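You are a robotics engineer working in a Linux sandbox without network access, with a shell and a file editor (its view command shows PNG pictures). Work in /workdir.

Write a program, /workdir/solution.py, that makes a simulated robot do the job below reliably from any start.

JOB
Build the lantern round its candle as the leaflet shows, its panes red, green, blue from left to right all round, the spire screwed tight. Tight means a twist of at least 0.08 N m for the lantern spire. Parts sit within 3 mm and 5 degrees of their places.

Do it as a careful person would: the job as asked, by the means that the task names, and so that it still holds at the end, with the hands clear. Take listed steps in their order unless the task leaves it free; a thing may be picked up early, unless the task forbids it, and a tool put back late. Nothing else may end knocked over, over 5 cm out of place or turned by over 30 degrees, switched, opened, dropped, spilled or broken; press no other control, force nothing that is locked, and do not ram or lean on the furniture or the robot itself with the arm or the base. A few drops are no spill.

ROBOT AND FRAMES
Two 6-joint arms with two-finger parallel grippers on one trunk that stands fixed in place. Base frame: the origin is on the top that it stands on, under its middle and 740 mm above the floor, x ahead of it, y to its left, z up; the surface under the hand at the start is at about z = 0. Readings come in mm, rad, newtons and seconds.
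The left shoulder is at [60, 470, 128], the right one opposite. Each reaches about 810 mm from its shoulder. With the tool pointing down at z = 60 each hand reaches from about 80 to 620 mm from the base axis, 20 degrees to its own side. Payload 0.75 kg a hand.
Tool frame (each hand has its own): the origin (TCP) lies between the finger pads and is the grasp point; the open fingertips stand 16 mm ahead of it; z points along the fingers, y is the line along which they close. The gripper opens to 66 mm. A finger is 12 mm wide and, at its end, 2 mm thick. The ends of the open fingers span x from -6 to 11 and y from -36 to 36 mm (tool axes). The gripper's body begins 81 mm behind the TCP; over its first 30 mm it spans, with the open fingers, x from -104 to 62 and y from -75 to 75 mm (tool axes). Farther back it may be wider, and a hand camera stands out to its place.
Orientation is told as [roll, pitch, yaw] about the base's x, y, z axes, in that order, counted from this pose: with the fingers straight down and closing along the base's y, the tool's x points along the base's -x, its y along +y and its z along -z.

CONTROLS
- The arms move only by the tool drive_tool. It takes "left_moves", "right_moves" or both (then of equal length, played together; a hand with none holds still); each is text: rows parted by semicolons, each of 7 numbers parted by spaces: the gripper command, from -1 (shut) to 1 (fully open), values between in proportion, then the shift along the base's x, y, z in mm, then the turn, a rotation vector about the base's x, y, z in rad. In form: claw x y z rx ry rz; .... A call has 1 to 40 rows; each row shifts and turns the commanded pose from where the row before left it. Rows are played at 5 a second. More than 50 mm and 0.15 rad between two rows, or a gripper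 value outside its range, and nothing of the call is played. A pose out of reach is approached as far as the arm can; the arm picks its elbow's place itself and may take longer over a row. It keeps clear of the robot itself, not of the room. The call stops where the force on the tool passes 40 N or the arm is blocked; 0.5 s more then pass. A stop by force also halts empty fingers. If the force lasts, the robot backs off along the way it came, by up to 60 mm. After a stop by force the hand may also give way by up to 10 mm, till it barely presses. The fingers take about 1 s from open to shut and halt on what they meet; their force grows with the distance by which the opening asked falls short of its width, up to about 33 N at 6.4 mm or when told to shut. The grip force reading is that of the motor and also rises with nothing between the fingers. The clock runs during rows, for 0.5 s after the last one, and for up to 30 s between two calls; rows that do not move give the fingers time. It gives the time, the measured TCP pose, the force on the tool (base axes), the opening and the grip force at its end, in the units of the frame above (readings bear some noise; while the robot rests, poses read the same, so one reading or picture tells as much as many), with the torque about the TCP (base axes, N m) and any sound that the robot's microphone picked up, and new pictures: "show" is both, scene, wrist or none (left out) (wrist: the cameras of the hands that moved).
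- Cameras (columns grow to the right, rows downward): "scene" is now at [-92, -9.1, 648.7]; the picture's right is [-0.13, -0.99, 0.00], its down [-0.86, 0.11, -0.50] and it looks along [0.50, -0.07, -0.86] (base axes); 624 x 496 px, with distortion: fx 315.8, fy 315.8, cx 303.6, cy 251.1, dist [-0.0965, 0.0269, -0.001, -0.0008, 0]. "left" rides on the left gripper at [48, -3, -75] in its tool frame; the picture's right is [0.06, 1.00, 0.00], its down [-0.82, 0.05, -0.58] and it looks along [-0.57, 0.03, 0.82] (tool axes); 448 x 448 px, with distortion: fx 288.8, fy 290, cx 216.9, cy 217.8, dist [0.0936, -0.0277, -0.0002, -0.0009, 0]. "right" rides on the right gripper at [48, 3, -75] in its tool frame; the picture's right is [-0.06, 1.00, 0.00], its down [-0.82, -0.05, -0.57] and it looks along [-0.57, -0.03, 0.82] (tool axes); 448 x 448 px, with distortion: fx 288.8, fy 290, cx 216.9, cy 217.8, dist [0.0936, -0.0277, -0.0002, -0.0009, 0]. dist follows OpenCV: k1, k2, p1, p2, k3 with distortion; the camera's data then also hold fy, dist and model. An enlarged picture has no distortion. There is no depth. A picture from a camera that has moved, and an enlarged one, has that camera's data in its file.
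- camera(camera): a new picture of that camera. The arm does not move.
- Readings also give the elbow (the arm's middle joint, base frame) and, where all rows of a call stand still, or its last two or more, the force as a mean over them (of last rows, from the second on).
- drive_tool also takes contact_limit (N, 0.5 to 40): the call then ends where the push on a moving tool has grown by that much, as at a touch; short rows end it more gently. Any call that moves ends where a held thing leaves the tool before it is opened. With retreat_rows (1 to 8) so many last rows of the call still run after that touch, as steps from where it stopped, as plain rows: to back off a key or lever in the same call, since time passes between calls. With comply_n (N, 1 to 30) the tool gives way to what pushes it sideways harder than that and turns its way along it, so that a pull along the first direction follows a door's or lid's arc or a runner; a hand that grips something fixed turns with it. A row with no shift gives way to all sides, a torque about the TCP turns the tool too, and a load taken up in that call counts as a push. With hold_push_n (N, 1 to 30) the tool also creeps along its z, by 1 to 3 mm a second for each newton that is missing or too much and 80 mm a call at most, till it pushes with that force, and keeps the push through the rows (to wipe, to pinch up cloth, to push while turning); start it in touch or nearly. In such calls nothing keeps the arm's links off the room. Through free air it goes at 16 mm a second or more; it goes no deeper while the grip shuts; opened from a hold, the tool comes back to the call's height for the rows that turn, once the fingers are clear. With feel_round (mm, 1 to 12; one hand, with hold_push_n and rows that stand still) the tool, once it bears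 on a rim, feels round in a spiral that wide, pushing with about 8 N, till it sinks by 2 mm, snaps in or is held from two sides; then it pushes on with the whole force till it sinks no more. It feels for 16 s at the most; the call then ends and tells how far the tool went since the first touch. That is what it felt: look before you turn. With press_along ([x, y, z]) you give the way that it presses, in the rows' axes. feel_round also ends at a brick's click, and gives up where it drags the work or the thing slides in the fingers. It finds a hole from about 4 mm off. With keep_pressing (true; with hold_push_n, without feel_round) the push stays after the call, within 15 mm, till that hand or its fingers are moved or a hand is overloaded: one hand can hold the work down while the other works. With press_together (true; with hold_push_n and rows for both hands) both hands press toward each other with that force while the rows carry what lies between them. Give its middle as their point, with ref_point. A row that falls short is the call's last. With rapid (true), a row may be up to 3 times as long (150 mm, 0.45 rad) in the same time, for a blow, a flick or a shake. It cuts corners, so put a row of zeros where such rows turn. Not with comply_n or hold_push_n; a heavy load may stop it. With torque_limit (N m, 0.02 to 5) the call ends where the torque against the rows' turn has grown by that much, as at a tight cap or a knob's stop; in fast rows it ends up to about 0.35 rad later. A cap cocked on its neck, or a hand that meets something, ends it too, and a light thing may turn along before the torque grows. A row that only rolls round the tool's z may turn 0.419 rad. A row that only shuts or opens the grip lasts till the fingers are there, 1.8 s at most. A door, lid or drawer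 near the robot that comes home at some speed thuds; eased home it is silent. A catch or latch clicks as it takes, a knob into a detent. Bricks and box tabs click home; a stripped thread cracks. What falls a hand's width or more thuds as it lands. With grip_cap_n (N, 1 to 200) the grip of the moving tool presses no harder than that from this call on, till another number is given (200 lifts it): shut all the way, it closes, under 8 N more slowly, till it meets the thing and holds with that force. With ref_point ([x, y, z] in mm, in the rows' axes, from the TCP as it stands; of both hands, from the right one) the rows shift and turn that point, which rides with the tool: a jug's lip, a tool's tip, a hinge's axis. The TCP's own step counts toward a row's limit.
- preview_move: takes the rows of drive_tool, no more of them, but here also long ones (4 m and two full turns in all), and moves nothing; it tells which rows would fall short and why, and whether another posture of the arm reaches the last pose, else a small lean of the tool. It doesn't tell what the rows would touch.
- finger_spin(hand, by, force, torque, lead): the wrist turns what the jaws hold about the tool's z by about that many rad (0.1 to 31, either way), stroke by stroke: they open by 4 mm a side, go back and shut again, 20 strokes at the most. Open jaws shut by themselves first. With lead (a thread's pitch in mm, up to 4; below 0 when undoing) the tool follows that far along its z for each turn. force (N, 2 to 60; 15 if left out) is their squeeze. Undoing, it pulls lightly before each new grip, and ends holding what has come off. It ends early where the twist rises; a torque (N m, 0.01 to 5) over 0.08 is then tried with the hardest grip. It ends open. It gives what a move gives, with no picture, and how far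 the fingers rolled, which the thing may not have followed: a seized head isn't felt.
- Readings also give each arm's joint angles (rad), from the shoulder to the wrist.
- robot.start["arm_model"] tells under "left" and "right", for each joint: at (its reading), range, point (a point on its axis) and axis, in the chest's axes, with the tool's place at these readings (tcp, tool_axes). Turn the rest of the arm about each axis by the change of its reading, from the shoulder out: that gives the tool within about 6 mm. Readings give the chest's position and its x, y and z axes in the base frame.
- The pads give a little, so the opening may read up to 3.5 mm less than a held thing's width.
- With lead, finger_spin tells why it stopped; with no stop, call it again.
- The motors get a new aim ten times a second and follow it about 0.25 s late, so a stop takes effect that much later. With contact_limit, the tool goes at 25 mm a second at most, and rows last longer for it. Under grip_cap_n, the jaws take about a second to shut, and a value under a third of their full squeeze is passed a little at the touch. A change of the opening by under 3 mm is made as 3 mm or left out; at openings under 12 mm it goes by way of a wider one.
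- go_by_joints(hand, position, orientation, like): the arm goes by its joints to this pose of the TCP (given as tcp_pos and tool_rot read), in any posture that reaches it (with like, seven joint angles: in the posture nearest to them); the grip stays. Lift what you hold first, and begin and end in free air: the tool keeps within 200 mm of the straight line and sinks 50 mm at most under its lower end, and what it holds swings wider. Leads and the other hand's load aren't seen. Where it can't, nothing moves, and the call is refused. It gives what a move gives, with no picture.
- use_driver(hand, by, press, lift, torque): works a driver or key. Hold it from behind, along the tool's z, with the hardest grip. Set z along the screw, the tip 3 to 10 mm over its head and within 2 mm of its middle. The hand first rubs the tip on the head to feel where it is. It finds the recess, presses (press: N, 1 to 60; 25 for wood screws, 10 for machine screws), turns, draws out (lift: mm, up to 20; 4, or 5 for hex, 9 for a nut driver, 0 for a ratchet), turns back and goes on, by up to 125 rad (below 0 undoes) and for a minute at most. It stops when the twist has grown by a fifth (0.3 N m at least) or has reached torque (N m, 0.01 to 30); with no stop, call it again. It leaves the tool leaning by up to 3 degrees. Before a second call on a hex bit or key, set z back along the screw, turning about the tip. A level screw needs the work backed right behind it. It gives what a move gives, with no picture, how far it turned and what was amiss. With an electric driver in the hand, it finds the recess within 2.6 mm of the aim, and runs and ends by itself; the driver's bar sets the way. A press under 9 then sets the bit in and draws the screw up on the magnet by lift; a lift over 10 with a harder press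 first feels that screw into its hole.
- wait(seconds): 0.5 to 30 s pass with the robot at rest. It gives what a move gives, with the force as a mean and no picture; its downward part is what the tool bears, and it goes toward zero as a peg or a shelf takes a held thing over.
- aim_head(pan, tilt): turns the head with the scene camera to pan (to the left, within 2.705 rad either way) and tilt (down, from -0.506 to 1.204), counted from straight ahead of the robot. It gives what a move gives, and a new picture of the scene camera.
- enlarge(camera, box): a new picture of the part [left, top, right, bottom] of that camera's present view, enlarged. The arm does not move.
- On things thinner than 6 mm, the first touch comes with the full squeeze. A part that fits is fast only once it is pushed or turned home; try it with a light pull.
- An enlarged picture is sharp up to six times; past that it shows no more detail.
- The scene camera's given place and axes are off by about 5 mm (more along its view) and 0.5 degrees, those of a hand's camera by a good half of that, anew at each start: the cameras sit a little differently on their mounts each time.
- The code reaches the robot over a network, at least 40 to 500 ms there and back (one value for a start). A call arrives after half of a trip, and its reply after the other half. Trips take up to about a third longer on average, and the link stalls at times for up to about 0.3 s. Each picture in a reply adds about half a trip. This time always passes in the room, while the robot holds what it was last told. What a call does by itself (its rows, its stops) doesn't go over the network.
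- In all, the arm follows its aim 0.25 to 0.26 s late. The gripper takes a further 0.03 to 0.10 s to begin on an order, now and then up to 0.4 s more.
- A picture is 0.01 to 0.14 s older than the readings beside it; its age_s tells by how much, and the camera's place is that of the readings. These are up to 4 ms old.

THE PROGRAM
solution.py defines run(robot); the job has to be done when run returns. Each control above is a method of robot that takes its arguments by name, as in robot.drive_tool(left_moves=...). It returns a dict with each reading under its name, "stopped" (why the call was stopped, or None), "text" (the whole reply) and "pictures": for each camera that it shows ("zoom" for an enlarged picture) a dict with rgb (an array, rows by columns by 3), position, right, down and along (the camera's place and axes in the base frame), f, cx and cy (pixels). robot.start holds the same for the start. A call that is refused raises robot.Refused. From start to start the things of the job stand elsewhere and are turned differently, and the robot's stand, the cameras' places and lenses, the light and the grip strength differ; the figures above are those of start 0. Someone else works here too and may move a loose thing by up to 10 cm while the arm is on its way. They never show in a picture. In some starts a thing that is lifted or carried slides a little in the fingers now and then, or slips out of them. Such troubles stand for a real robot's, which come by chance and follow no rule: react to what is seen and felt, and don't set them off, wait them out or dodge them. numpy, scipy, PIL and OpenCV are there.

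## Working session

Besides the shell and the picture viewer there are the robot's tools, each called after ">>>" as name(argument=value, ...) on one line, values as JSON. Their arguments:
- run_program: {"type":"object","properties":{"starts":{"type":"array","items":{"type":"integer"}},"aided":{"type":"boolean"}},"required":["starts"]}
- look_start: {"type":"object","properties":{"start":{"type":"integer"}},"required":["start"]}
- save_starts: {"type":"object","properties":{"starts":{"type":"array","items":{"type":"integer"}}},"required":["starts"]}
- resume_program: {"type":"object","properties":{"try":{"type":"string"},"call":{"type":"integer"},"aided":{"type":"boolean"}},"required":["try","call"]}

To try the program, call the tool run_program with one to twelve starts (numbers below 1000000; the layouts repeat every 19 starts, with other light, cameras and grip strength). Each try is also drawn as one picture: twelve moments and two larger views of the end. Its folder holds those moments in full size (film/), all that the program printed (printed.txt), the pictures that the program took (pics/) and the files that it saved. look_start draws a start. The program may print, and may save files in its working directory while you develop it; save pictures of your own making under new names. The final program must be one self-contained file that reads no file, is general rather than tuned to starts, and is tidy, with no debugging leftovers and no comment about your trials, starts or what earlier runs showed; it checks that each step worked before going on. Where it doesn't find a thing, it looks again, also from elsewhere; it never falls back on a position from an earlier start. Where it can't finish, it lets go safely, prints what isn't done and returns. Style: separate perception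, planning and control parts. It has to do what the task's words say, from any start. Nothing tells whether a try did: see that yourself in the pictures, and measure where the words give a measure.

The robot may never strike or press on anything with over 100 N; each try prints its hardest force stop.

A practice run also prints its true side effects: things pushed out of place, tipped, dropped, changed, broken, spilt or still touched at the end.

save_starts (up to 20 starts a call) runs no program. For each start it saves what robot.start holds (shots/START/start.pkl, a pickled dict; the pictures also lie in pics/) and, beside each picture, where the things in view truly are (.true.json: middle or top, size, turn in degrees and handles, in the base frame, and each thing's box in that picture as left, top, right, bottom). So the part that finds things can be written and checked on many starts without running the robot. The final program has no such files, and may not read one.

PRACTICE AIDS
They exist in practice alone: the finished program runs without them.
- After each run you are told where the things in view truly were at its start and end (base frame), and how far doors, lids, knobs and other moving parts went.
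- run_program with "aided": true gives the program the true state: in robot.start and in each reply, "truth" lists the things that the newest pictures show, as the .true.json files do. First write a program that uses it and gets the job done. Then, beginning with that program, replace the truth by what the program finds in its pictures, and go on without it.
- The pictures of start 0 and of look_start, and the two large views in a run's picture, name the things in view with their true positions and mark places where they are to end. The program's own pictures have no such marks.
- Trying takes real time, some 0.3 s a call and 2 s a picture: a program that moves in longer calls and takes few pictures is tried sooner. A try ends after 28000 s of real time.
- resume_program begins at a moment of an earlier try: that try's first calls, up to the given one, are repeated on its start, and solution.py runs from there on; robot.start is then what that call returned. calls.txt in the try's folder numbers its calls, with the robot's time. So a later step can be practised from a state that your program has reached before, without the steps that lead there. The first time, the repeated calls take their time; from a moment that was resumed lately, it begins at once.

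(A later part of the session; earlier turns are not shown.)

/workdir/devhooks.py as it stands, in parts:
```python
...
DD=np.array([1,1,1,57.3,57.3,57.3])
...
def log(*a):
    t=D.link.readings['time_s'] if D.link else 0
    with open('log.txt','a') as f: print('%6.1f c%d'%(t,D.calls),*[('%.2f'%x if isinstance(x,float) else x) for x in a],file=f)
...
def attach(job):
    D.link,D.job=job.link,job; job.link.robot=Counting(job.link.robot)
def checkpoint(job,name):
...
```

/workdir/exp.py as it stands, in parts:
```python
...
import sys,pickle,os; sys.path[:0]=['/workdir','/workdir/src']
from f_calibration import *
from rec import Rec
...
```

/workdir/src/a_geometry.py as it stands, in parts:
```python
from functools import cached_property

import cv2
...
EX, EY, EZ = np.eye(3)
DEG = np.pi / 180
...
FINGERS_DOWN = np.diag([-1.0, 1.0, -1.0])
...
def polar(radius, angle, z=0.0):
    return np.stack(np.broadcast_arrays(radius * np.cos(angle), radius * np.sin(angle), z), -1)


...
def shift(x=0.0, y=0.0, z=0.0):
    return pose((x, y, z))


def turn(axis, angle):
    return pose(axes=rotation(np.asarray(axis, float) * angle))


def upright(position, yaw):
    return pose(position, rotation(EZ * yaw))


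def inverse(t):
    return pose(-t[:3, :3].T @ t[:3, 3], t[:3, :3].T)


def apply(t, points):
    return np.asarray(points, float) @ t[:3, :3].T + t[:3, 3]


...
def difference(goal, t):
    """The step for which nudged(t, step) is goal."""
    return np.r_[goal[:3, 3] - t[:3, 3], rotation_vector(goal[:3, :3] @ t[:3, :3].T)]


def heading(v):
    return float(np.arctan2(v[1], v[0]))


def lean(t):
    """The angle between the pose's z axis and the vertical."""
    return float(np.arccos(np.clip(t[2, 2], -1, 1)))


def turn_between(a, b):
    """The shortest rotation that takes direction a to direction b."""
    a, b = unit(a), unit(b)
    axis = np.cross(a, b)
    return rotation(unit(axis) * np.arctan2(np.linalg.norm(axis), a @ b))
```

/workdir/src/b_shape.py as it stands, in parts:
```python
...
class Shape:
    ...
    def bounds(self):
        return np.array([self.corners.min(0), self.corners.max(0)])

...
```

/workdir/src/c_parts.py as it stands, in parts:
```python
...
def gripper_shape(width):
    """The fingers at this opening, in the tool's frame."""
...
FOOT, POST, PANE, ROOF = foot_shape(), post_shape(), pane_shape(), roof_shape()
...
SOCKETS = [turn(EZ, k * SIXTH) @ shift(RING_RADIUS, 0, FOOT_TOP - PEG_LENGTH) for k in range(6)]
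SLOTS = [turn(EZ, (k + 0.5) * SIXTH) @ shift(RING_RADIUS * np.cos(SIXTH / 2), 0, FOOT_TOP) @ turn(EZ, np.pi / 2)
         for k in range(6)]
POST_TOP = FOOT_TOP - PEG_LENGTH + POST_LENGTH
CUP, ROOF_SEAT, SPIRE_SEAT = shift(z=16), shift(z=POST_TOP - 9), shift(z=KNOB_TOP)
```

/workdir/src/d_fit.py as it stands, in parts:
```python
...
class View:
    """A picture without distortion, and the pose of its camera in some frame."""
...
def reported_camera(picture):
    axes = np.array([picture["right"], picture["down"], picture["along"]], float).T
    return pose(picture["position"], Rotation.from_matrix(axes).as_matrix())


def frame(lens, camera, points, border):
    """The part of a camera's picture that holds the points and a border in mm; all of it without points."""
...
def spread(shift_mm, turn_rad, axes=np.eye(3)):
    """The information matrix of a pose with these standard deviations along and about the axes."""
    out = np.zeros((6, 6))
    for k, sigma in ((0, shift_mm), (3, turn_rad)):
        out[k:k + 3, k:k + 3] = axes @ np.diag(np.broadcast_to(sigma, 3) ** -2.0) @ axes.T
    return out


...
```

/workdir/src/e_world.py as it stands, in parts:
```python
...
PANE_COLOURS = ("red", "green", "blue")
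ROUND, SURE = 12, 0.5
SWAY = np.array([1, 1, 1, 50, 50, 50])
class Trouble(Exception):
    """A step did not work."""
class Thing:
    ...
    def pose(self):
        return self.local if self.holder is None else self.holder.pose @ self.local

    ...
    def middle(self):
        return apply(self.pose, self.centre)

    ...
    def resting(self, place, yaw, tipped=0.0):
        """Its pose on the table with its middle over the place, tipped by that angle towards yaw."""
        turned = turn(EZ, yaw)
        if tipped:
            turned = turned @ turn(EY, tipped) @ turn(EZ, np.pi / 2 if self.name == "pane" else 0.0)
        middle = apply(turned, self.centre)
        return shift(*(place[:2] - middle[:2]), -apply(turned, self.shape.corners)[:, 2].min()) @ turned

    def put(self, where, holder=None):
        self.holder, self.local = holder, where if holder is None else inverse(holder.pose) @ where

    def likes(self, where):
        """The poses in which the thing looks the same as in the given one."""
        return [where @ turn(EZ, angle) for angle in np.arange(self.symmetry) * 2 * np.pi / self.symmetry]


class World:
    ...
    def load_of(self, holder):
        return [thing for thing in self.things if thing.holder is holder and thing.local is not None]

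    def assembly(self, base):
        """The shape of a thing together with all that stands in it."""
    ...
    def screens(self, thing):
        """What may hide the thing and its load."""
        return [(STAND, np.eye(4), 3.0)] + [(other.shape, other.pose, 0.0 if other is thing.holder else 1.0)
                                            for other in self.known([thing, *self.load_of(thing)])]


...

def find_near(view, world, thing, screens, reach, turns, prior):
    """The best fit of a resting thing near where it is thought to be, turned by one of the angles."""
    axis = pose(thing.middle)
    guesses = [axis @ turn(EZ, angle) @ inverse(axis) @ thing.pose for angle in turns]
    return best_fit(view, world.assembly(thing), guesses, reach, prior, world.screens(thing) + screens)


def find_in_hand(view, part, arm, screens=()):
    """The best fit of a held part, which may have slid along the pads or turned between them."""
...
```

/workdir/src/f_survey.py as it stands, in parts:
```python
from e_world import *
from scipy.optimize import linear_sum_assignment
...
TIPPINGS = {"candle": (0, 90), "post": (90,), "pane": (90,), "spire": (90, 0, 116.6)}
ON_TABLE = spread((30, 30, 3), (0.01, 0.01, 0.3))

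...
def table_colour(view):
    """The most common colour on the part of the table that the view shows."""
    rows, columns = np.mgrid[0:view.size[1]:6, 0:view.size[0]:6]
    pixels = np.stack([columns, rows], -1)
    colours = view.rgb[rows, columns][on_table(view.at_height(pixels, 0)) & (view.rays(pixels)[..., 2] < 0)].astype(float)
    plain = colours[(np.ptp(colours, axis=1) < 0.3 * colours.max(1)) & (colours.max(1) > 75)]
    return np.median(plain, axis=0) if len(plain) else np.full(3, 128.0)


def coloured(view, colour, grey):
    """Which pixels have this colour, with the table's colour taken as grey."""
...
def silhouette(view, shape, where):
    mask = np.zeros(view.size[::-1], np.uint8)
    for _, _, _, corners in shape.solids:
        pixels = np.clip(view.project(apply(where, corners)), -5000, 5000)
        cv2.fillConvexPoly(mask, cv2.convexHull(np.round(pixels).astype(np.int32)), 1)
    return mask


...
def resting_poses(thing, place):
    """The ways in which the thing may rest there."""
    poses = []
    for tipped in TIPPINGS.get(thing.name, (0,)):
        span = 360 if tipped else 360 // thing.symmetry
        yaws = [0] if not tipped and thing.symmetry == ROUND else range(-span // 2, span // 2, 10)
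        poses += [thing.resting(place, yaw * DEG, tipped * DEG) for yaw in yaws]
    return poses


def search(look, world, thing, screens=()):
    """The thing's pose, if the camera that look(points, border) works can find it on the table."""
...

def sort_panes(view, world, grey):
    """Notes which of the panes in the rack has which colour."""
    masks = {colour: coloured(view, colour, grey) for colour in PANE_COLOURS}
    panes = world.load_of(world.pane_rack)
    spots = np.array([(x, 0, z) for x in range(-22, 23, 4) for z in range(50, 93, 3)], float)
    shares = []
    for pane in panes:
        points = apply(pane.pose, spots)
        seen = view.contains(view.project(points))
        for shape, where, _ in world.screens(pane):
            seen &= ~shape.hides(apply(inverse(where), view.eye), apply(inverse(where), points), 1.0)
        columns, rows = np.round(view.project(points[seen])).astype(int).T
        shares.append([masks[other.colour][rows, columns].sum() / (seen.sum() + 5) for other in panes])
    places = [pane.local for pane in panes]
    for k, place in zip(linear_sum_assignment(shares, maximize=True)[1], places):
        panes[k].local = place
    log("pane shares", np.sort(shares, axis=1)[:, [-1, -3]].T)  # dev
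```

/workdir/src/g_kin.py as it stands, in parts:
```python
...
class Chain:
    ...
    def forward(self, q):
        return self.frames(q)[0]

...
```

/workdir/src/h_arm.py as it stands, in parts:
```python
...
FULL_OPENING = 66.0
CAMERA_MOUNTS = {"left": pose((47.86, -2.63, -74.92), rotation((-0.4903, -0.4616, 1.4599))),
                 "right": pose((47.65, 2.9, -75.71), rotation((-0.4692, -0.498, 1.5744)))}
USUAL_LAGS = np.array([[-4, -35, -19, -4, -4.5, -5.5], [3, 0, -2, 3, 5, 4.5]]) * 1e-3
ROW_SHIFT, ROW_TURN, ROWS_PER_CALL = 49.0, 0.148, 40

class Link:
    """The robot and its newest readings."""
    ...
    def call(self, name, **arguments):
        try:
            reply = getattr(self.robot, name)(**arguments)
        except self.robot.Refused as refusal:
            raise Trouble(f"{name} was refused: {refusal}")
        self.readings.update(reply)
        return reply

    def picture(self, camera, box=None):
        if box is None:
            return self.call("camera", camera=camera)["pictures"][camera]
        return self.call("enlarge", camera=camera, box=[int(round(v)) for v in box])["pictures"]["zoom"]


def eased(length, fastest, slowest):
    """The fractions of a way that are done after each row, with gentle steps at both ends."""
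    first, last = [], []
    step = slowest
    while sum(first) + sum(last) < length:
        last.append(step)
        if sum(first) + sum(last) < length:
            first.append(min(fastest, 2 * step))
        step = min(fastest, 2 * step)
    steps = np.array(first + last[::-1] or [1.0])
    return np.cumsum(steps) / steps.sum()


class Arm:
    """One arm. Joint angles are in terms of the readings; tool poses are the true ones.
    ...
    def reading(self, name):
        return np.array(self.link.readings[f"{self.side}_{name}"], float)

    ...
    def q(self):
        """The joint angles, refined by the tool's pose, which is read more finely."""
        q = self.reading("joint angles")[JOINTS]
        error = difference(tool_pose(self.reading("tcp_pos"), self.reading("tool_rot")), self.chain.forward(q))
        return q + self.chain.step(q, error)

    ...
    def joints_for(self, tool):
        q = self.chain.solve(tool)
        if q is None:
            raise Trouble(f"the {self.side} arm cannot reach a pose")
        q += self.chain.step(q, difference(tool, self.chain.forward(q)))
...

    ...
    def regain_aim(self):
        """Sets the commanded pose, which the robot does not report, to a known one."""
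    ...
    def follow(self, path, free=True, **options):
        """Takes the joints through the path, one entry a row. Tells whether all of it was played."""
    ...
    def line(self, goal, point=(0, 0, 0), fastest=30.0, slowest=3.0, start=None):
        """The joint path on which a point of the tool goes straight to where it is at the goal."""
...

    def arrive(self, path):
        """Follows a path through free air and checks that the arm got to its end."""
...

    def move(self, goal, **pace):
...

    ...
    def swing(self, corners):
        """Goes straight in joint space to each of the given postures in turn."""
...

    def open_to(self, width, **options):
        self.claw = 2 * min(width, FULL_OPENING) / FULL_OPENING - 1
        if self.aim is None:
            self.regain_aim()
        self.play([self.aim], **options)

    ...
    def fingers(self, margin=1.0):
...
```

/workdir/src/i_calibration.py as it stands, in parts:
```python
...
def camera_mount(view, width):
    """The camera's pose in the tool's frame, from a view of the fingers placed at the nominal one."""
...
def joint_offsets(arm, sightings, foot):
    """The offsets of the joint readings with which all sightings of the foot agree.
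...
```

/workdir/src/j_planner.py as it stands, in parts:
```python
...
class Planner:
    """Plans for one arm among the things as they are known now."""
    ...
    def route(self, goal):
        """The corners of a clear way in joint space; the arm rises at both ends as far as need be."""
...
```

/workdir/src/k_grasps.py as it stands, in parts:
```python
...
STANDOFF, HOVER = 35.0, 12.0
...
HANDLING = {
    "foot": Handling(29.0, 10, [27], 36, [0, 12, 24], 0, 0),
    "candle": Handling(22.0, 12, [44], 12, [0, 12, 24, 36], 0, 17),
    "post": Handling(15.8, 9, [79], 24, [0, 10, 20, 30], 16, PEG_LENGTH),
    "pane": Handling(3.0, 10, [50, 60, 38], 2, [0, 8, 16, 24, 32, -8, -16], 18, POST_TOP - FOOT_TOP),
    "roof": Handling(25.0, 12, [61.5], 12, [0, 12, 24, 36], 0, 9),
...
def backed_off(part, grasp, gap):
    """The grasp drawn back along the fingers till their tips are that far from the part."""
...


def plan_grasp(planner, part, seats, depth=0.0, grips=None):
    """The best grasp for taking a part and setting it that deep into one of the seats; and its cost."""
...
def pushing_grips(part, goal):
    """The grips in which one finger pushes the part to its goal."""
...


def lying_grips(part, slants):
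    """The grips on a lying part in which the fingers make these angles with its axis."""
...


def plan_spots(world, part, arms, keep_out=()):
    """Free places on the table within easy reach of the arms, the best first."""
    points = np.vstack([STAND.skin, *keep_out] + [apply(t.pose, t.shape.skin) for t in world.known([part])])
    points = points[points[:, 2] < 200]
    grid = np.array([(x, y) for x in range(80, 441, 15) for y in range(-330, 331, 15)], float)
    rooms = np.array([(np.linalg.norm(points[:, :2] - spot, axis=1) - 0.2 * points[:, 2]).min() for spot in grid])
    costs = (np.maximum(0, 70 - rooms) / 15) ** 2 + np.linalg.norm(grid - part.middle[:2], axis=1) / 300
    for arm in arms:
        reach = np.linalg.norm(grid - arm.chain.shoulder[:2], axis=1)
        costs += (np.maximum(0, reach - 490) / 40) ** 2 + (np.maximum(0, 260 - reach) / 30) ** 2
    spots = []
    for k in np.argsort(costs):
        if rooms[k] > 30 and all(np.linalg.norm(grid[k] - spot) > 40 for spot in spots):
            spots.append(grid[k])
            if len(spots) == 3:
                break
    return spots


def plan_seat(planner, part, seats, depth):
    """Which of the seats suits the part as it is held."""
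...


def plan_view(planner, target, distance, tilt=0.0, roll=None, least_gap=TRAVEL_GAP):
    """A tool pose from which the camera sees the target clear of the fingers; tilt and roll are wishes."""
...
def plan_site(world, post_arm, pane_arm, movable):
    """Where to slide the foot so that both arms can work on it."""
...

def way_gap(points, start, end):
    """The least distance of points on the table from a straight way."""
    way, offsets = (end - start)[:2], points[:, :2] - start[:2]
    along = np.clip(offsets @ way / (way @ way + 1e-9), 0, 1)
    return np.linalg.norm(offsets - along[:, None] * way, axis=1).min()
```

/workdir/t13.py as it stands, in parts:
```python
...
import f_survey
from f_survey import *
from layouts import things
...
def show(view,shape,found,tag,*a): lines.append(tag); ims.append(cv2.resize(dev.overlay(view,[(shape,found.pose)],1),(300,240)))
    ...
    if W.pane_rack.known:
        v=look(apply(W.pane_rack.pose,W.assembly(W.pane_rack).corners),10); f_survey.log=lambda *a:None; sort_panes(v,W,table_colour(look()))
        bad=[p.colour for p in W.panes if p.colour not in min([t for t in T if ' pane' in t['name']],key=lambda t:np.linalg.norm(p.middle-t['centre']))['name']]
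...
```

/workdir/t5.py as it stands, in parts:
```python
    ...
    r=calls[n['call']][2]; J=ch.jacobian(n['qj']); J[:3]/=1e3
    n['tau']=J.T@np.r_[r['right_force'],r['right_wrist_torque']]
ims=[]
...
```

View /workdir/view/a.png

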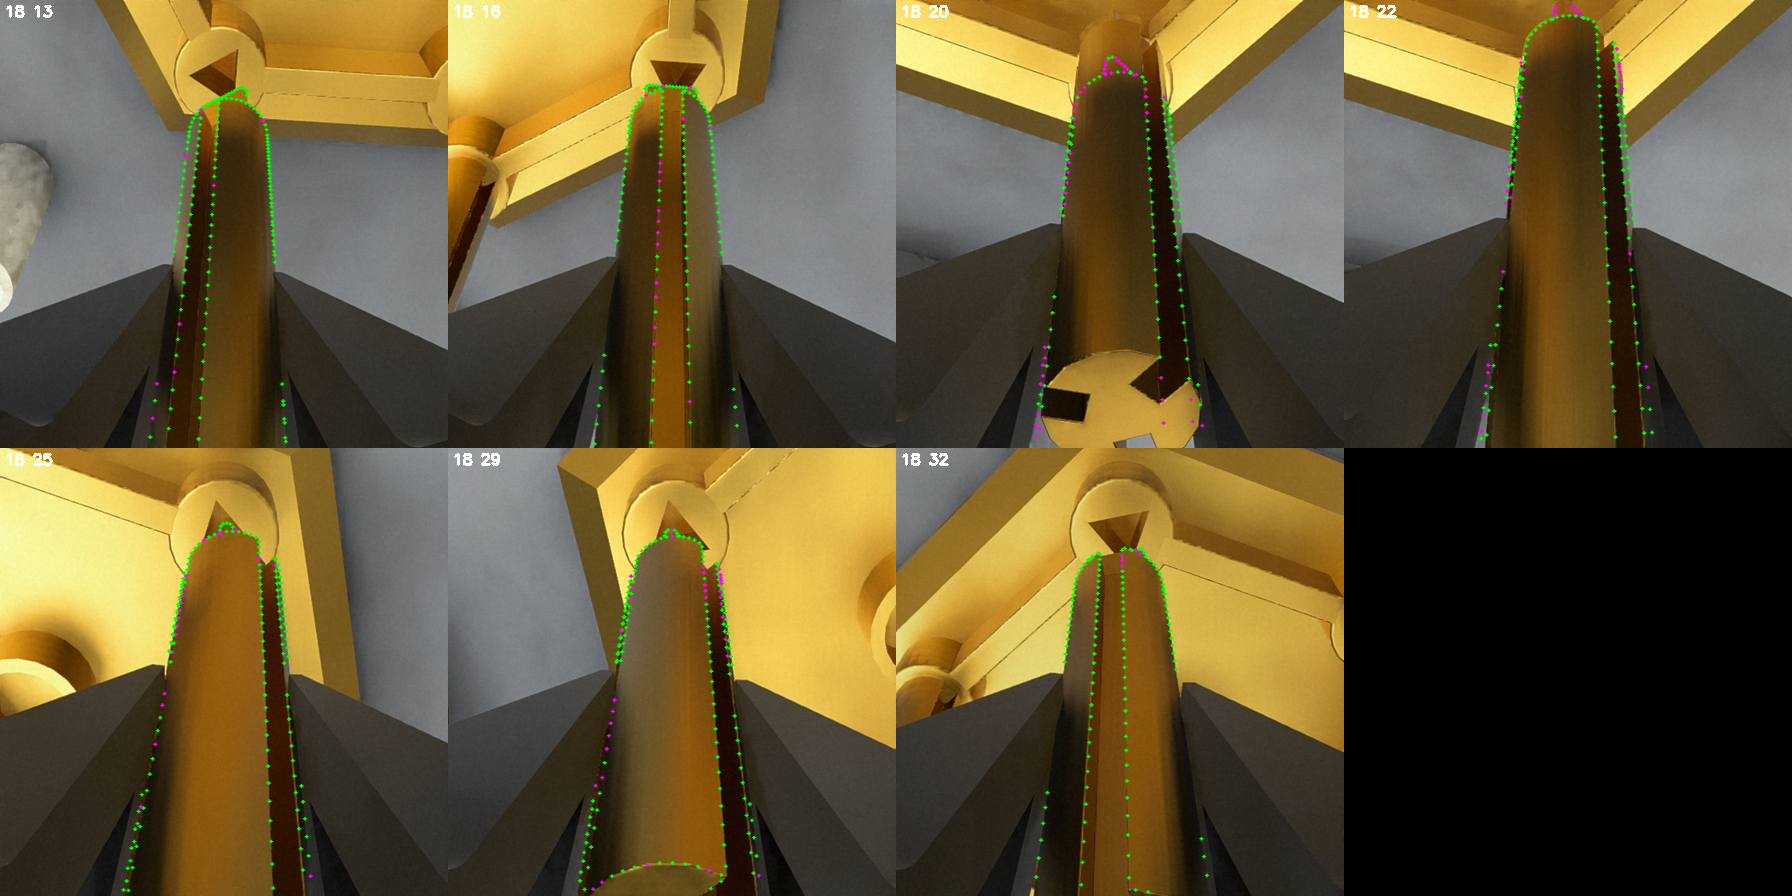

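```bash
cd /workdir && python3 - <<'E'
def sub(path,a,b,n=1):
    s=open(path).read(); assert s.count(a)>=1,(path,a); open(path,'w').write(s.replace(a,b) if n==0 else s.replace(a,b,n))
# perception
sub('src/e_world.py','''def find_near(view, world, thing, screens, reach, turns, prior):
    """The best fit of a resting thing near where it is thought to be, turned by one of the angles."""
    axis = pose(thing.middle)
    guesses = [axis @ turn(EZ, angle) @ inverse(axis) @ thing.pose for angle in turns]
''','''def find_near(view, world, thing, screens, reach, turned, prior):
    """The best fit of a resting thing that may be off by reach mm and turned by that many degrees."""
    axis = pose(thing.middle)
    yaws = np.arange(-(turned // 5), turned // 5 + 1) * 5 if thing.lying or thing.symmetry in (2, 6) else [0]
    rolls = np.arange(-60, 60, 12) if thing.name == "post" and turned else [0]
    guesses = [axis @ turn(EZ, yaw * DEG) @ inverse(axis) @ thing.pose @ turn(EZ, roll * DEG)
               for yaw in yaws for roll in rolls]
''')
sub('src/f_survey.py','''        span = 360 if tipped else 360 // thing.symmetry
''','''        span = 360 if tipped else 90 if thing.name == "leaflet" else 360 // thing.symmetry
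''')
sub('src/f_survey.py','''def sort_panes(view, world, grey):
    """Notes which of the panes in the rack has which colour."""
    masks = {colour: coloured(view, colour, grey) for colour in PANE_COLOURS}
''','''def pane_colour(view, pane):
    inside = silhouette(view, pane.shape, pane.pose) > 0
    return max(PANE_COLOURS, key=lambda colour: coloured(view, colour, MID_GREY)[inside].sum())


def sort_panes(view, world):
    """Notes which of the panes in the rack has which colour."""
    masks = {colour: coloured(view, colour, MID_GREY) for colour in PANE_COLOURS}
''')
sub('src/f_survey.py','np.full(3, 128.0)','MID_GREY')
sub('src/f_survey.py','ON_TABLE =','MID_GREY = np.full(3, 128.0)\nON_TABLE =')
sub('t13.py','sort_panes(v,W,table_colour(look()))','sort_panes(v,W)')
# arm
sub('src/h_arm.py','from e_world import *','from f_survey import *')
sub('src/h_arm.py','''def eased(''','''class Head:
    def __init__(self, link):
        self.link = link
        self.lens = link.readings["pictures"]["scene"]

    def aim(self, pan, tilt):
        self.lens = self.link.call("aim_head", pan=pan, tilt=tilt)["pictures"]["scene"]

    def look(self, points=None, border=0.0):
        """The picture taken when the head was aimed, or a new one enlarged round the given points."""
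        if points is None:
            return View(self.lens)
        return View(self.link.picture("scene", frame(self.lens, reported_camera(self.lens), points, border)))


def eased(''')
sub('src/h_arm.py','''    def open_to(self''','''    def roll(self, angle, **options):
        """Turns the hand about its own axis. Tells whether it turned all the way."""
        if self.aim is None:
            self.regain_aim()
        aim, self.aim = self.aim, None
        count = 1 + int(abs(angle) / ROW_ROLL)
        row = " ".join(f"{v:.6f}" for v in (self.claw, 0, 0, 0, *self.chain.forward(aim)[:3, 2] * angle / count))
        reply = self.link.call("drive_tool", **{f"{self.side}_moves": ";".join([row] * count)}, **options)
        if not reply["stopped"] and "reach" not in reply["text"]:
            self.aim = aim + (0, 0, 0, 0, 0, angle)
        return self.aim is not None

    def spin_tight(self, torque, lead):
        """Screws on with the wrist's own strokes. Gives the twist that stopped them, or zero."""
        reply = self.link.call("finger_spin", hand=self.side, by=8.0, torque=torque, lead=lead)
        self.aim, self.claw = None, 1.0
        log("finger_spin", reply["stopped"], reply["fingers rolled"], reply["strokes"], reply.get("sound"))  # dev
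        twist = re.search(r"(\\d+\\.\\d+) N m", reply["stopped"] or "")
        return float(twist.group(1)) if twist else 0.0

    def open_to(self''')
sub('src/h_arm.py','ROW_SHIFT, ROW_TURN, ROWS_PER_CALL = 49.0, 0.148, 40','ROW_SHIFT, ROW_TURN, ROW_ROLL, ROWS_PER_CALL = 49.0, 0.148, 0.35, 40')
sub('src/a_geometry.py','from functools import cached_property\n','import re\nfrom functools import cached_property\n')
sub('src/k_grasps.py','''        costs += (np.maximum(0, reach - 490) / 40) ** 2 + (np.maximum(0, 260 - reach) / 30) ** 2
    spots = []
    for k in np.argsort(costs):
        if rooms[k] > 30 and all(''','''        costs += (np.maximum(0, reach - 490) / 40) ** 2 + (np.maximum(0, 260 - reach) / 30) ** 2
    costs[rooms < 30] = np.inf
    spots = []
    for k in np.argsort(costs):
        if costs[k] < costs.min() + 1 and all(''')
sub('src/k_grasps.py','''def way_gap(''','''def building_room(foot, site):
    """Points round the foot's way to its site and round the lantern that will stand there."""
    ring = polar(FOOT.bounds[1, 0], np.arange(24) * np.pi / 12)
    way = [ring + place for place in np.linspace(foot.pose[:3, 3], site[:3, 3], 8)]
    return np.vstack([*way, ring + site[:3, 3] + POST_TOP * EZ])


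def way_gap(''')
E
cat > src/l_skills.py <<'E'
from k_grasps import *
from i_calibration import *
from devhooks import *  # dev
# =============================================================================
# Control: looking, taking and setting down
# =============================================================================

CALIBRATION_VIEWS = [(0, 0), (25, 90), (25, -90), (20, 155)]
NEAR_BY = spread((10, 10, 1.5), (0.015, 0.015, 0.2))


class Lost(Trouble):
    """A thing is not where it was thought to be."""

    def __init__(self, thing):
        super().__init__(f"the {thing.name} is not where it was")
        self.thing = thing


class Skills:
    def __init__(self, robot):
        self.link = Link(robot)
        self.world = World()
        self.head = Head(self.link)
        self.arms = [Arm(self.link, side) for side in ("left", "right")]
        self.calibrated = []

    def other(self, arm):
        return self.arms[arm is self.arms[0]]

    def nearest(self, *points):
        return min(self.arms, key=lambda arm: np.linalg.norm(np.array(points) - arm.chain.shoulder, axis=1).max())

    def planner(self, arm, ignore=()):
        return Planner(self.world, arm, self.other(arm), ignore)

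    def go(self, arm, tool):
        if tool is None:
            raise Trouble(f"the {arm.side} arm has no posture for this")
        arm.swing(self.planner(arm).route(arm.joints_for(tool)))

    def park(self, arm):
        """Draws the arm in and turns it out of the way."""
        tool = pose(arm.chain.shoulder + (200, 0, 170), FINGERS_DOWN)
        if np.linalg.norm(arm.pose[:3, 3] - tool[:3, 3]) < 40:
            return
        if self.world.leaflet.known:
            self.go(arm, tool)
        else:
            parked = arm.joints_for(tool)
            arm.swing([np.r_[arm.q[0], parked[1:]], parked])

    def ready(self, arm):
        """Clears the other arm away and makes sure that this one is calibrated."""
        self.park(self.other(arm))
        if arm not in self.calibrated:
            self.calibrate(arm)
            self.calibrated.append(arm)

    def calibrate(self, arm):
        foot, sightings = self.world.foot, []
        surveyed = foot.pose
        arm.open_to(FULL_OPENING)
        for tilt, roll in CALIBRATION_VIEWS:
            self.go(arm, plan_view(self.planner(arm), foot.middle, 260, tilt, roll, least_gap=45))
            view = arm.look()
            found = find_near(view, self.world, foot, [arm.fingers()], 25 if sightings else 45, 10, spread(20, 0.1))
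            show(view, foot.shape, found, "calibration")  # dev
            if found.support < SURE:
                raise Lost(foot)
            if not sightings:
                close = arm.look(apply(arm.pose, gripper_shape(arm.width).points), 8)
                close.place(CAMERA_MOUNTS[arm.side])
                arm.mount, _ = camera_mount(close, arm.width)
            sightings.append((arm.q, inverse(view.camera) @ found.pose))
            arm.offsets, where, misfit = joint_offsets(arm, sightings, surveyed)
            foot.put(where)
        log("calibrated", arm.side, arm.offsets * 1000, "misfit", misfit)  # dev
        if misfit > 2.5:
            raise Lost(foot)

    def sight(self, arm, thing, reach, turned):
        """Looks at a thing from where the hand is and gives its pose."""
        shape = self.world.assembly(thing)
        view = arm.look(apply(thing.pose, shape.corners), reach)
        found = find_near(view, self.world, thing, [arm.fingers()], reach, turned, NEAR_BY)
        show(view, shape, found, thing.name, thing.pose)  # dev
        if found.support < SURE:
            raise Lost(thing)
        return found.pose

    def observe(self, arm, thing, reach=12.0, turned=0):
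        thing.put(self.sight(arm, thing, reach, turned), thing.holder)

    def spot(self, arm, part):
        """Looks at a part that is to be taken. A pane stands edge-on to the hand, so its rack is looked at."""
        if part.holder is self.world.pane_rack:
            return self.observe(arm, part.holder, 20, 5)
        where = self.sight(arm, part, 20, 10)
        if part.holder is not None:
            part.holder.put(pose((where - part.pose)[:3, 3] * (1, 1, 0)) @ part.holder.pose)
        part.put(where, part.holder)

    def take(self, arm, part, seats, depth=0.0, grips=None):
        """Grips the part in a way that suits one of the seats."""
        handling = HANDLING[part.name]
        for looks in range(5):
            grasp, _ = plan_grasp(self.planner(arm, [part]), part, seats, depth, grips and grips())
            if grasp is None:
                raise Trouble(f"the {arm.side} arm has no grasp for the {part.name}")
            hover = part.pose @ backed_off(part, grasp, STANDOFF)
            if looks and np.abs(difference(hover, arm.pose) * (1, 1, 1, 30, 30, 30)).max() < 14:
                break
            arm.claw = 2 * handling.opening / FULL_OPENING - 1
            self.go(arm, hover)
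            self.spot(arm, part)
        self.close_on(arm, part, grasp)
        part.put(arm.pose @ inverse(grasp), arm)
        self.check_hold(arm, part)

    def close_on(self, arm, part, grasp):
        near = part.pose @ backed_off(part, grasp, 10)
        arm.arrive(np.vstack([arm.line(near, slowest=6), arm.line(part.pose @ grasp, fastest=15, start=near)]))
        log("at", part.name, difference(arm.pose, part.pose @ grasp) * DD, "tilt", 180 - lean(arm.pose) / DEG)  # dev
        arm.open_to(0)
        log("width", arm.width)  # dev

    def holds(self, arm, part):
        return -3.5 < arm.width - HANDLING[part.name].width < 3.5 and arm.width > 0.8

    def check_hold(self, arm, part):
        if not self.holds(arm, part):
            raise Lost(part)

    def check_grip(self, arm, part):
        """Looks at the held part and notes how it lies in the fingers."""
        self.check_hold(arm, part)
        view = arm.look(apply(part.pose, part.shape.corners), 12)
        found = find_in_hand(view, part, arm, self.world.screens(part))
        show(view, part.shape, found, "held " + part.name, part.pose)  # dev
        if found.support < SURE:
            raise Trouble(f"the {part.name} cannot be made out in the hand")
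        part.put(found.pose, arm)
        if part.name == "pane":
            part.colour = pane_colour(view, part)

    def lift(self, arm, part):
        arm.move(shift(z=HANDLING[part.name].rack_depth + HOVER) @ arm.pose, fastest=12, slowest=4)
        self.check_hold(arm, part)

    def let_go(self, arm, part, holder=None):
        """Opens the fingers and draws them back from the part."""
        grasp = inverse(part.local)
        part.put(part.pose, holder)
        arm.open_to(HANDLING[part.name].opening - 4)
        arm.move(part.pose @ backed_off(part, grasp, HOVER), fastest=20, slowest=5)

    def slide_foot(self, arm, site):
        foot = self.world.foot
        self.take(arm, foot, [site], grips=lambda: pushing_grips(foot, site))
        goal = site @ inverse(foot.local)
        start = shift(z=7) @ arm.pose
        goal[2, 3] = start[2, 3]
        arm.follow(np.vstack([arm.line(start), arm.line(goal, fastest=10, start=start)]), free=False)
        log("dragged", difference(arm.pose, goal) * DD, arm.reading("force"), arm.width)  # dev
        self.let_go(arm, foot)
        foot.put(foot.resting(foot.middle, heading(foot.pose[:3, 0])))
        self.observe(arm, foot, 15, 25)

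    def put_down(self, arm, part, places):
        """Sets the held part on the table in one of these poses."""
        k = plan_seat(self.planner(arm), part, places, 0.0)
        if k is None:
            raise Trouble(f"the {part.name} cannot be put down as it is held")
        self.go(arm, shift(z=HOVER + 10) @ places[k] @ inverse(part.local))
        self.check_grip(arm, part)
        sunk = apply(places[k], part.shape.corners)[:, 2].min() + 1.0
        arm.follow(arm.line(shift(z=-sunk) @ places[k] @ inverse(part.local), part.local[:3, 3], 6, 2), free=False)
        log("  down", difference(part.pose, places[k]) * DD, arm.reading("force"))  # dev
        self.let_go(arm, part)
        lying = part.lying
        part.put(part.resting(part.middle, heading(part.pose[:3, 2 if lying else 0]), lying * np.pi / 2))
        self.observe(arm, part, 12, 10)

    def align(self, arm, part, base, seats):
        """Holds the part well over the seat that suits the hold, and looks at both. Gives that seat."""
        depth = HANDLING[part.name].seat_depth
        k = plan_seat(self.planner(arm), part, [base.pose @ seat for seat in seats], depth)
        if k is None:
            raise Trouble(f"the {part.name} cannot be set in as it is held")
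        over = arm.joints_for(self.tool_for(part, base, seats[k], depth + HOVER))
        arm.swing(self.planner(arm).route(over + (0, -0.07 if part.name == "spire" else -0.04, 0, 0, 0, 0)))
        self.check_grip(arm, part)
        if part.name != "roof":
            self.observe(arm, base)
        return seats[k]

    def tool_for(self, part, base, seat, height):
        return base.pose @ shift(z=height) @ seat @ inverse(part.local)

    def offset(self, part, base, seat):
        """Where the part's origin is, seen from its seat."""
        return (inverse(base.pose @ seat) @ part.pose)[:3, 3]

    def lower(self, arm, part, base, seat, height, pace):
        """Lowers the held part towards that height over its seat. Gives the height that it got to."""
        arm.follow(arm.line(self.tool_for(part, base, seat, height), part.local[:3, 3], pace, 2), free=False)
        log("  lower", height, self.offset(part, base, seat), arm.reading("force"))  # dev
        return self.offset(part, base, seat)[2]

    def enter(self, arm, part, base, seats):
        """Brings the held part into the mouth of one of the seats. Gives that seat."""
        depth = HANDLING[part.name].seat_depth
        for attempt in range(8):
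            seat = self.align(arm, part, base, seats)
            for height in (8, 5, 3):
                arm.move(self.tool_for(part, base, seat, depth + height), point=part.local[:3, 3], fastest=8, slowest=2)
                log("  over", self.offset(part, base, seat))  # dev
                if np.linalg.norm(self.offset(part, base, seat)[:2]) < 1.0:
                    break
            if self.lower(arm, part, base, seat, depth - 7, 3) < depth - 3.5:
                self.check_grip(arm, part)
                offset = self.offset(part, base, seat)
                log("  seen", offset)  # dev
                if offset[2] < depth - 3 and np.linalg.norm(offset[:2]) < 3:
                    return seat
            rise = depth + HOVER - self.offset(part, base, seat)[2]
            arm.follow(arm.line(shift(z=rise) @ arm.pose, fastest=8), free=False)
        raise Trouble(f"the {part.name} does not go in")

    def insert(self, arm, part, base, seats):
        """Sets the held part into one of the seats; it slides the last of the way where the hand has no room."""
        handling = HANDLING[part.name]
        seat = self.enter(arm, part, base, seats)
        planner = self.planner(arm)
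        for height in np.arange(-1.0, 0.35 * handling.seat_depth, 2.0):
            if planner.gap(arm.joints_for(self.tool_for(part, base, seat, height)), handling.opening - 4) > 2:
                break
        if self.lower(arm, part, base, seat, height, 8) > height + 4:
            raise Trouble(f"the {part.name} sticks")
        self.let_go(arm, part, base)
        part.local = seat
        misplaced = difference(self.sight(arm, part, 4.0, 0), part.pose)[:3]
        log("  seated", misplaced)  # dev
        if np.abs(misplaced).max() > 5:
            raise Lost(part)
E
cat > src/m_job.py <<'E'
from l_skills import *
# =============================================================================
# The job
# =============================================================================

HEAD_VIEWS = [(0.0, 1.0), (0.5, 1.1), (-0.5, 1.1)]
THREAD_PITCH, TIGHT, TIGHTENING = 1.0, 0.1, 0.14
STROKE_START, STROKE = -1.5, 3.0
TRIES = 5


class Job(Skills):
    def steps(self):
        """The leaflet's steps in their order."""
        world = self.world
        yield "find the parts", self.survey
        yield "bring the foot within reach of both hands", self.prepare_site
        yield "set the candle in its cup", self.fit_candle
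        for k in range(6):
            yield f"set post {k + 1} in its socket", lambda count=k + 1: self.fit_post(count)
        for k in range(6):
            yield f"slide in pane {k + 1} ({PANE_COLOURS[k % 3]})", lambda index=k: self.fit_pane(index)
        yield "put the roof on", self.fit_roof
        yield "screw the spire tight", self.fit_spire
        yield "centre the roof", self.centre_roof

    def run(self):
        steps = list(self.steps())
        for done, (name, step) in enumerate(steps):
            log("==", name)  # dev
            if not self.attempt(step):
                print("Not done:", "; ".join(name for name, _ in steps[done:]))
                break
            checkpoint(self, str(done))  # dev
        else:
            print("The lantern is built.")
        for arm in self.arms:
            self.park(arm)

    def attempt(self, step):
        trouble = None
        for _ in range(TRIES):
            try:
                if trouble:
                    self.recover(trouble)
                step()
                return True
            except Trouble as error:
                print(f"Trouble: {error}.")
                log("TROUBLE", error)  # dev
                trouble = error
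        return False

    # ---- finding things

    def survey(self):
        world = self.world
        for arm in self.arms:
            self.park(arm)
        self.head.aim(*HEAD_VIEWS[0])
        for thing in (world.leaflet, world.pane_rack, world.foot, world.post_rack, world.roof, world.spire, world.candle):
            if not thing.known:
                self.find(thing)
        sort_panes(self.head.look(apply(world.pane_rack.pose, world.assembly(world.pane_rack).corners), 10), world)

    def find(self, thing):
        """Searches the table for a thing, with the head turned this way and that."""
        thing.holder = thing.local = None
        for k, angles in enumerate(HEAD_VIEWS):
            if k:
                self.head.aim(*angles)
            where = search(self.head.look, self.world, thing)
            if where is not None:
                log("found", thing.name, apply(where, thing.centre), lean(where) / DEG)  # dev
                return thing.put(where)
        raise Lost(thing)

    def recover(self, trouble):
        lost = getattr(trouble, "thing", None)
        for arm in self.arms:
            for part in self.world.load_of(arm):
                if not self.holds(arm, part):
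                    lost = part
                    part.holder = part.local = None
        if lost is not None:
            if lost.holder in (self.world.post_rack, self.world.pane_rack):
                lost = lost.holder
            for arm in self.arms:
                self.park(arm)
            self.head.aim(*HEAD_VIEWS[0])
            self.find(lost)

    # ---- moving loose parts

    def set_upright(self, part, receiver, keep_out=()):
        """Stands a round part on a free spot that the receiving arm can reach."""
        arm = part.holder or self.nearest(part.middle)
        self.ready(arm)
        spots = plan_spots(self.world, part, [arm, receiver], keep_out)
        log("spots", spots)  # dev
        places = [upright((*spot, 0), yaw) for spot in spots for yaw in np.arange(12) * np.pi / 6]
        if part.holder is None and part.lying:
            down = turn(EZ, heading(-part.pose[2, :3]))
            rim = shift(x=0.7 * part.shape.bounds[1, 0])
            places = [place @ rim @ turn(EY, 10 * DEG) @ inverse(down @ rim) for place in places]
            self.take(arm, part, places, grips=lambda: lying_grips(part, (55, 48, 42, 62)))
            self.lift(arm, part)
        elif part.holder is None:
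            self.take(arm, part, places)
            self.lift(arm, part)
        self.put_down(arm, part, places)

    def fetch(self, arm, part, base, seats):
        """Gets the part into this hand, held so as to suit one of the seats."""
        if part.holder is arm:
            return
        depth = HANDLING[part.name].seat_depth
        self.ready(arm)
        if part.holder is None and (part.lying or plan_grasp(
                self.planner(arm, [part]), part, [base.pose @ seat for seat in seats], depth)[0] is None):
            self.set_upright(part, arm)
            self.ready(arm)
        self.take(arm, part, [base.pose @ seat for seat in seats], depth)
        self.lift(arm, part)

    def fit(self, arm, part, base, seat):
        self.fetch(arm, part, base, part.likes(seat))
        self.insert(arm, part, base, part.likes(seat))

    # ---- the steps

    def prepare_site(self):
        world, foot = self.world, self.world.foot
        site = plan_site(world, *self.arms, [world.candle, world.spire])
        log("site", site[:3, 3], "foot", foot.middle)  # dev
        room = building_room(foot, site)
        for part in (world.candle, world.spire):
            to_way = way_gap(part.middle[None], foot.middle, site[:3, 3])
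            if part.holder or to_way < 115 or np.linalg.norm((part.middle - site[:3, 3])[:2]) < 135 and part is world.spire:
                self.set_upright(part, self.nearest(site[:3, 3] if part is world.spire else part.middle), [room])
        for _ in range(3):
            if np.linalg.norm((foot.middle - site[:3, 3])[:2]) < 15:
                break
            arm = self.nearest(foot.middle, site[:3, 3])
            self.ready(arm)
            self.slide_foot(arm, site)

    def fit_candle(self):
        candle, foot = self.world.candle, self.world.foot
        if candle.holder is not foot:
            self.fit(candle.holder or self.nearest(candle.middle), candle, foot, CUP)

    def fit_post(self, count):
        world, arm = self.world, self.arms[0]
        loose = [post for post in world.posts if post.holder is not world.foot]
        if len(loose) > 6 - count:
            free = [seat for seat in SOCKETS if all(np.linalg.norm((seat - post.local)[:3, 3]) > 10
                                                    for post in world.posts if post not in loose)]
            seat = max(free, key=lambda seat: np.linalg.norm(apply(world.foot.pose, seat[:3, 3]) - arm.chain.shoulder))
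            post = min(loose, key=lambda post: (post.holder is world.post_rack, np.linalg.norm(post.middle - world.foot.middle)))
            self.fit(arm, post, world.foot, seat)

    def fit_pane(self, index):
        world, arm = self.world, self.arms[1]
        loose = [pane for pane in world.panes if pane.holder is not world.foot]
        if len(loose) > 5 - index:
            pane = min((pane for pane in loose if pane.colour == PANE_COLOURS[index % 3]),
                       key=lambda pane: (pane.holder is world.pane_rack, np.linalg.norm(pane.middle - world.foot.middle)))
            self.fit(arm, pane, world.foot, SLOTS[index])

    def fit_roof(self):
        roof, foot = self.world.roof, self.world.foot
        if roof.holder is not foot:
            self.fit(self.arms[1], roof, foot, ROOF_SEAT)

    def fit_spire(self):
        spire, roof = self.world.spire, self.world.roof
        arm = self.nearest(roof.middle)
        if spire.holder is not roof:
            self.fetch(arm, spire, roof, spire.likes(SPIRE_SEAT))
            seats = sorted(spire.likes(SPIRE_SEAT), key=lambda seat: abs(
                arm.joints_for(self.tool_for(spire, roof, seat, 0.0))[5] - STROKE_START))
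            self.enter(arm, spire, roof, seats[:2])
            arm.roll(STROKE, torque_limit=TIGHT)
            spire.put(spire.pose, roof)
        for _ in range(16):
            gap = self.regrip_spire(arm)
            if gap < 0.8:
                break
            arm.open_to(0, grip_cap_n=8)
            through = arm.roll(STROKE, torque_limit=TIGHT)
            log("  stroke", gap, arm.width, arm.reading("wrist_torque"))  # dev
            if not through and gap < 2:
                break
        for _ in range(4):
            self.regrip_spire(arm)
            if arm.spin_tight(TIGHTENING, THREAD_PITCH) >= TIGHT:
                break
        else:
            raise Trouble("the spire does not get tight")
        arm.move(shift(z=45) @ arm.pose)

    def regrip_spire(self, arm):
        """Opens the fingers and sets them round the spire for the next stroke. Gives the gap under it."""
        spire, roof = self.world.spire, self.world.roof
        arm.open_to(HANDLING["spire"].opening - 4, grip_cap_n=200)
        arm.roll(STROKE_START - arm.q[5])
        self.observe(arm, roof, 5, 5)
        self.observe(arm, spire, 5)
        place = apply(spire.pose, (0, 0, 20.5))
        goal = pose(place, turn_between(arm.pose[:3, 2], -EZ) @ arm.pose[:3, :3])
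        log("  regrip", difference(arm.pose, goal) * DD, "spire", self.offset(spire, roof, SPIRE_SEAT))  # dev
        if np.abs(difference(goal, arm.pose) * SWAY).max() > 1.8:
            arm.move(goal, fastest=6, slowest=2)
        return self.offset(spire, roof, SPIRE_SEAT)[2]

    def centre_roof(self):
        """Screwing turns and shifts the roof within its play; it is lifted by the spire and set straight."""
        world, roof, spire = self.world, self.world.roof, self.world.spire
        arm = self.nearest(roof.middle)
        for _ in range(4):
            self.go(arm, plan_view(self.planner(arm), world.foot.middle + 90 * EZ, 270, 50, 0))
            self.observe(arm, world.foot)
            self.observe(arm, roof, 6, 5)
            seat = min(roof.likes(ROOF_SEAT), key=lambda seat: np.linalg.norm(difference(seat, roof.local)[3:]))
            error = difference(roof.local, seat)
            log("roof error", error * DD)  # dev
            if np.linalg.norm(error[:3]) < 1.7 and np.linalg.norm(error[3:]) < 2.5 * DEG:
                return
            grasp, _ = plan_grasp(self.planner(arm, [spire]), spire, [spire.pose])
            arm.claw = 2 * HANDLING["spire"].opening / FULL_OPENING - 1
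            self.go(arm, spire.pose @ backed_off(spire, grasp, 15))
            world.foot.put(self.sight(arm, roof, 6, 0) @ inverse(roof.local))
            self.close_on(arm, spire, grasp)
            roof.put(self.sight(arm, roof, 5, 0), arm)
            for height in (3.0, -0.5):
                self.lower(arm, roof, world.foot, seat, height, 2)
            arm.open_to(HANDLING["spire"].opening)
            roof.put(roof.pose, world.foot)
            arm.move(shift(z=45) @ arm.pose)
        raise Trouble("the roof does not sit straight")
E
cat > solution.py <<'E'
import sys; sys.path[:0]=['/workdir','/workdir/src']
from m_job import *
def run(robot):
    job=Job(robot); attach(job); job.run()
E
python3 -c "import solution" && python3 t13.py 0 3 | cut -c1-250
```

```text
0 23s leaflet 403,152,7 (0 0.52) | pane 4,2,0 (0 0.68) | foot 1,0,0 (0 0.70) | post 4,2,-0 (0 0.73) | roof 2,2,1 (0 0.73) | spire 2,0,-0 (1 0.75)*89 | candle 2,2,-13 (0 0.77)*1
3 24s leaflet NONE [' 0 0.36 ', ' 1 0.06 '] | pane 8,5,0 (0 0.56) | foot 10,5,-0 (0 0.66) | post 6,6,0 (0 0.68) | roof 9,5,0 (0 0.71) | spire 459,226,17 (0 0.54)*117 | candle 7,7,-5 (0 0.73)*0
```

>>> run_program(starts=[22], aided=false)

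```text
start 22: the program crashed; ended at 13 s after 6 calls; force stops 0; side effects: none; picture: runs/030_start22/film.png
truly, at the start (base frame, mm): lantern foot middle [221.0, 96.0, 17.0], turned -167.0 degrees; candle stub middle [208.0, 435.0, 30.0], turned -115.0 degrees; lantern post middle [306.0, 379.0, 66.0], turned 19.0 degrees; lantern post middle [325.0, 322.0, 66.0], turned 19.0 degrees; lantern post middle [344.0, 266.0, 66.0], turned 19.0 degrees; lantern post middle [362.0, 398.0, 66.0], turned 19.0 degrees; lantern post middle [382.0, 342.0, 66.0], turned 19.0 degrees; lantern post middle [401.0, 285.0, 66.0], turned 19.0 degrees; red pane middle [180.0, -262.0, 57.0], turned -92.0 degrees; green pane middle [247.0, -346.0, 57.0], turned -92.0 degrees; blue pane middle [183.0, -180.0, 57.0], turned -92.0 degrees; red pane middle [253.0, -183.0, 57.0], turned -92.0 degrees; green pane middle [177.0, -344.0, 57.0], turned -92.0 degrees; blue pane middle [250.0, -264.0, 57.0], turned -92.0 degrees; lantern roof middle [397.0, -127.0, 40.0], turned 174.0 degrees; lantern spire middle [49.0, 143.0, 14.0], turned -161.0 degrees
truly, at the end (base frame, mm): lantern foot middle [221.0, 96.0, 17.0], turned -167.0 degrees; candle stub middle [208.0, 435.0, 30.0], turned -115.0 degrees; lantern post middle [306.0, 379.0, 66.0], turned 19.0 degrees; lantern post middle [325.0, 322.0, 66.0], turned 19.0 degrees; lantern post middle [344.0, 266.0, 66.0], turned 19.0 degrees; lantern post middle [362.0, 398.0, 66.0], turned 19.0 degrees; lantern post middle [382.0, 342.0, 66.0], turned 19.0 degrees; lantern post middle [401.0, 285.0, 66.0], turned 19.0 degrees; red pane middle [180.0, -262.0, 57.0], turned -92.0 degrees; green pane middle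 [247.0, -346.0, 57.0], turned -92.0 degrees; blue pane middle [183.0, -180.0, 57.0], turned -92.0 degrees; red pane middle [253.0, -183.0, 57.0], turned -92.0 degrees; green pane middle [177.0, -344.0, 57.0], turned -92.0 degrees; blue pane middle [250.0, -264.0, 57.0], turned -92.0 degrees; lantern roof middle [397.0, -127.0, 40.0], turned 174.0 degrees; lantern spire middle [49.0, 143.0, 14.0], turned -161.0 degrees
Traceback (most recent call last):
  File "solution.py", line 4, in run
    job=Job(robot); attach(job); job.run()
                                 ~~~~~~~^^
  File "/workdir/src/m_job.py", line 31, in run
    if not self.attempt(step):
           ~~~~~~~~~~~~^^^^^^
  File "/workdir/src/m_job.py", line 46, in attempt
    step()
    ~~~~^^
  File "/workdir/src/m_job.py", line 63, in survey
    self.find(thing)
    ~~~~~~~~~^^^^^^^
  File "/workdir/src/m_job.py", line 72, in find
    where = search(self.head.look, self.world, thing)
  File "/workdir/src/f_survey.py", line 94, in search
    show(close, shape, found, f"search {thing.name} {rank} {score:.2f} {np.array([r[0] for r in rough])}")  # dev
    ~~~~^^^^^^^^^^^^^^^^^^^^^^^^^^^^^^^^^^^^^^^^^^^^^^^^^^^^^^^^^^^^^^^^^^^^^^^^^^^^^^^^^^^^^^^^^^^^^^^^^^
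  File "/workdir/devhooks.py", line 20, in show
    tools=[(a.pose,a.width) for a in D.job.arms],things=[(t.name,None if t.local is None else t.pose,t.local,('arm',D.job.arms.index(t.holder)) if t.holder in D.job.arms else None if t.holder is None else D.job.world.things.index(t.holder)) for t in D.job.world.things]),open(f'ov/{D.n:03d}.pkl','wb'))
                                                                                              ^^^^^^
  File "/workdir/src/e_world.py", line 29, in pose
    return self.local if self.holder is None else self.holder.pose @ self.local
                                                  ~~~~~~~~~~~~~~~~~^~~~~~~~~~~~
ValueError: matmul: Input operand 0 does not have enough dimensions (has 0, gufunc core with signature (n?,k),(k,m?)->(n?,m?) requires 1)
```

```bash
cd /workdir; cut -c1-150 runs/030_start22/log.txt | head -70
```

```text
   0.0 c0 == find the parts
  11.7 c6 [1] search leaflet 0 0.77 [0.81 0.47 0.51] sup 0.77 n 183 
```

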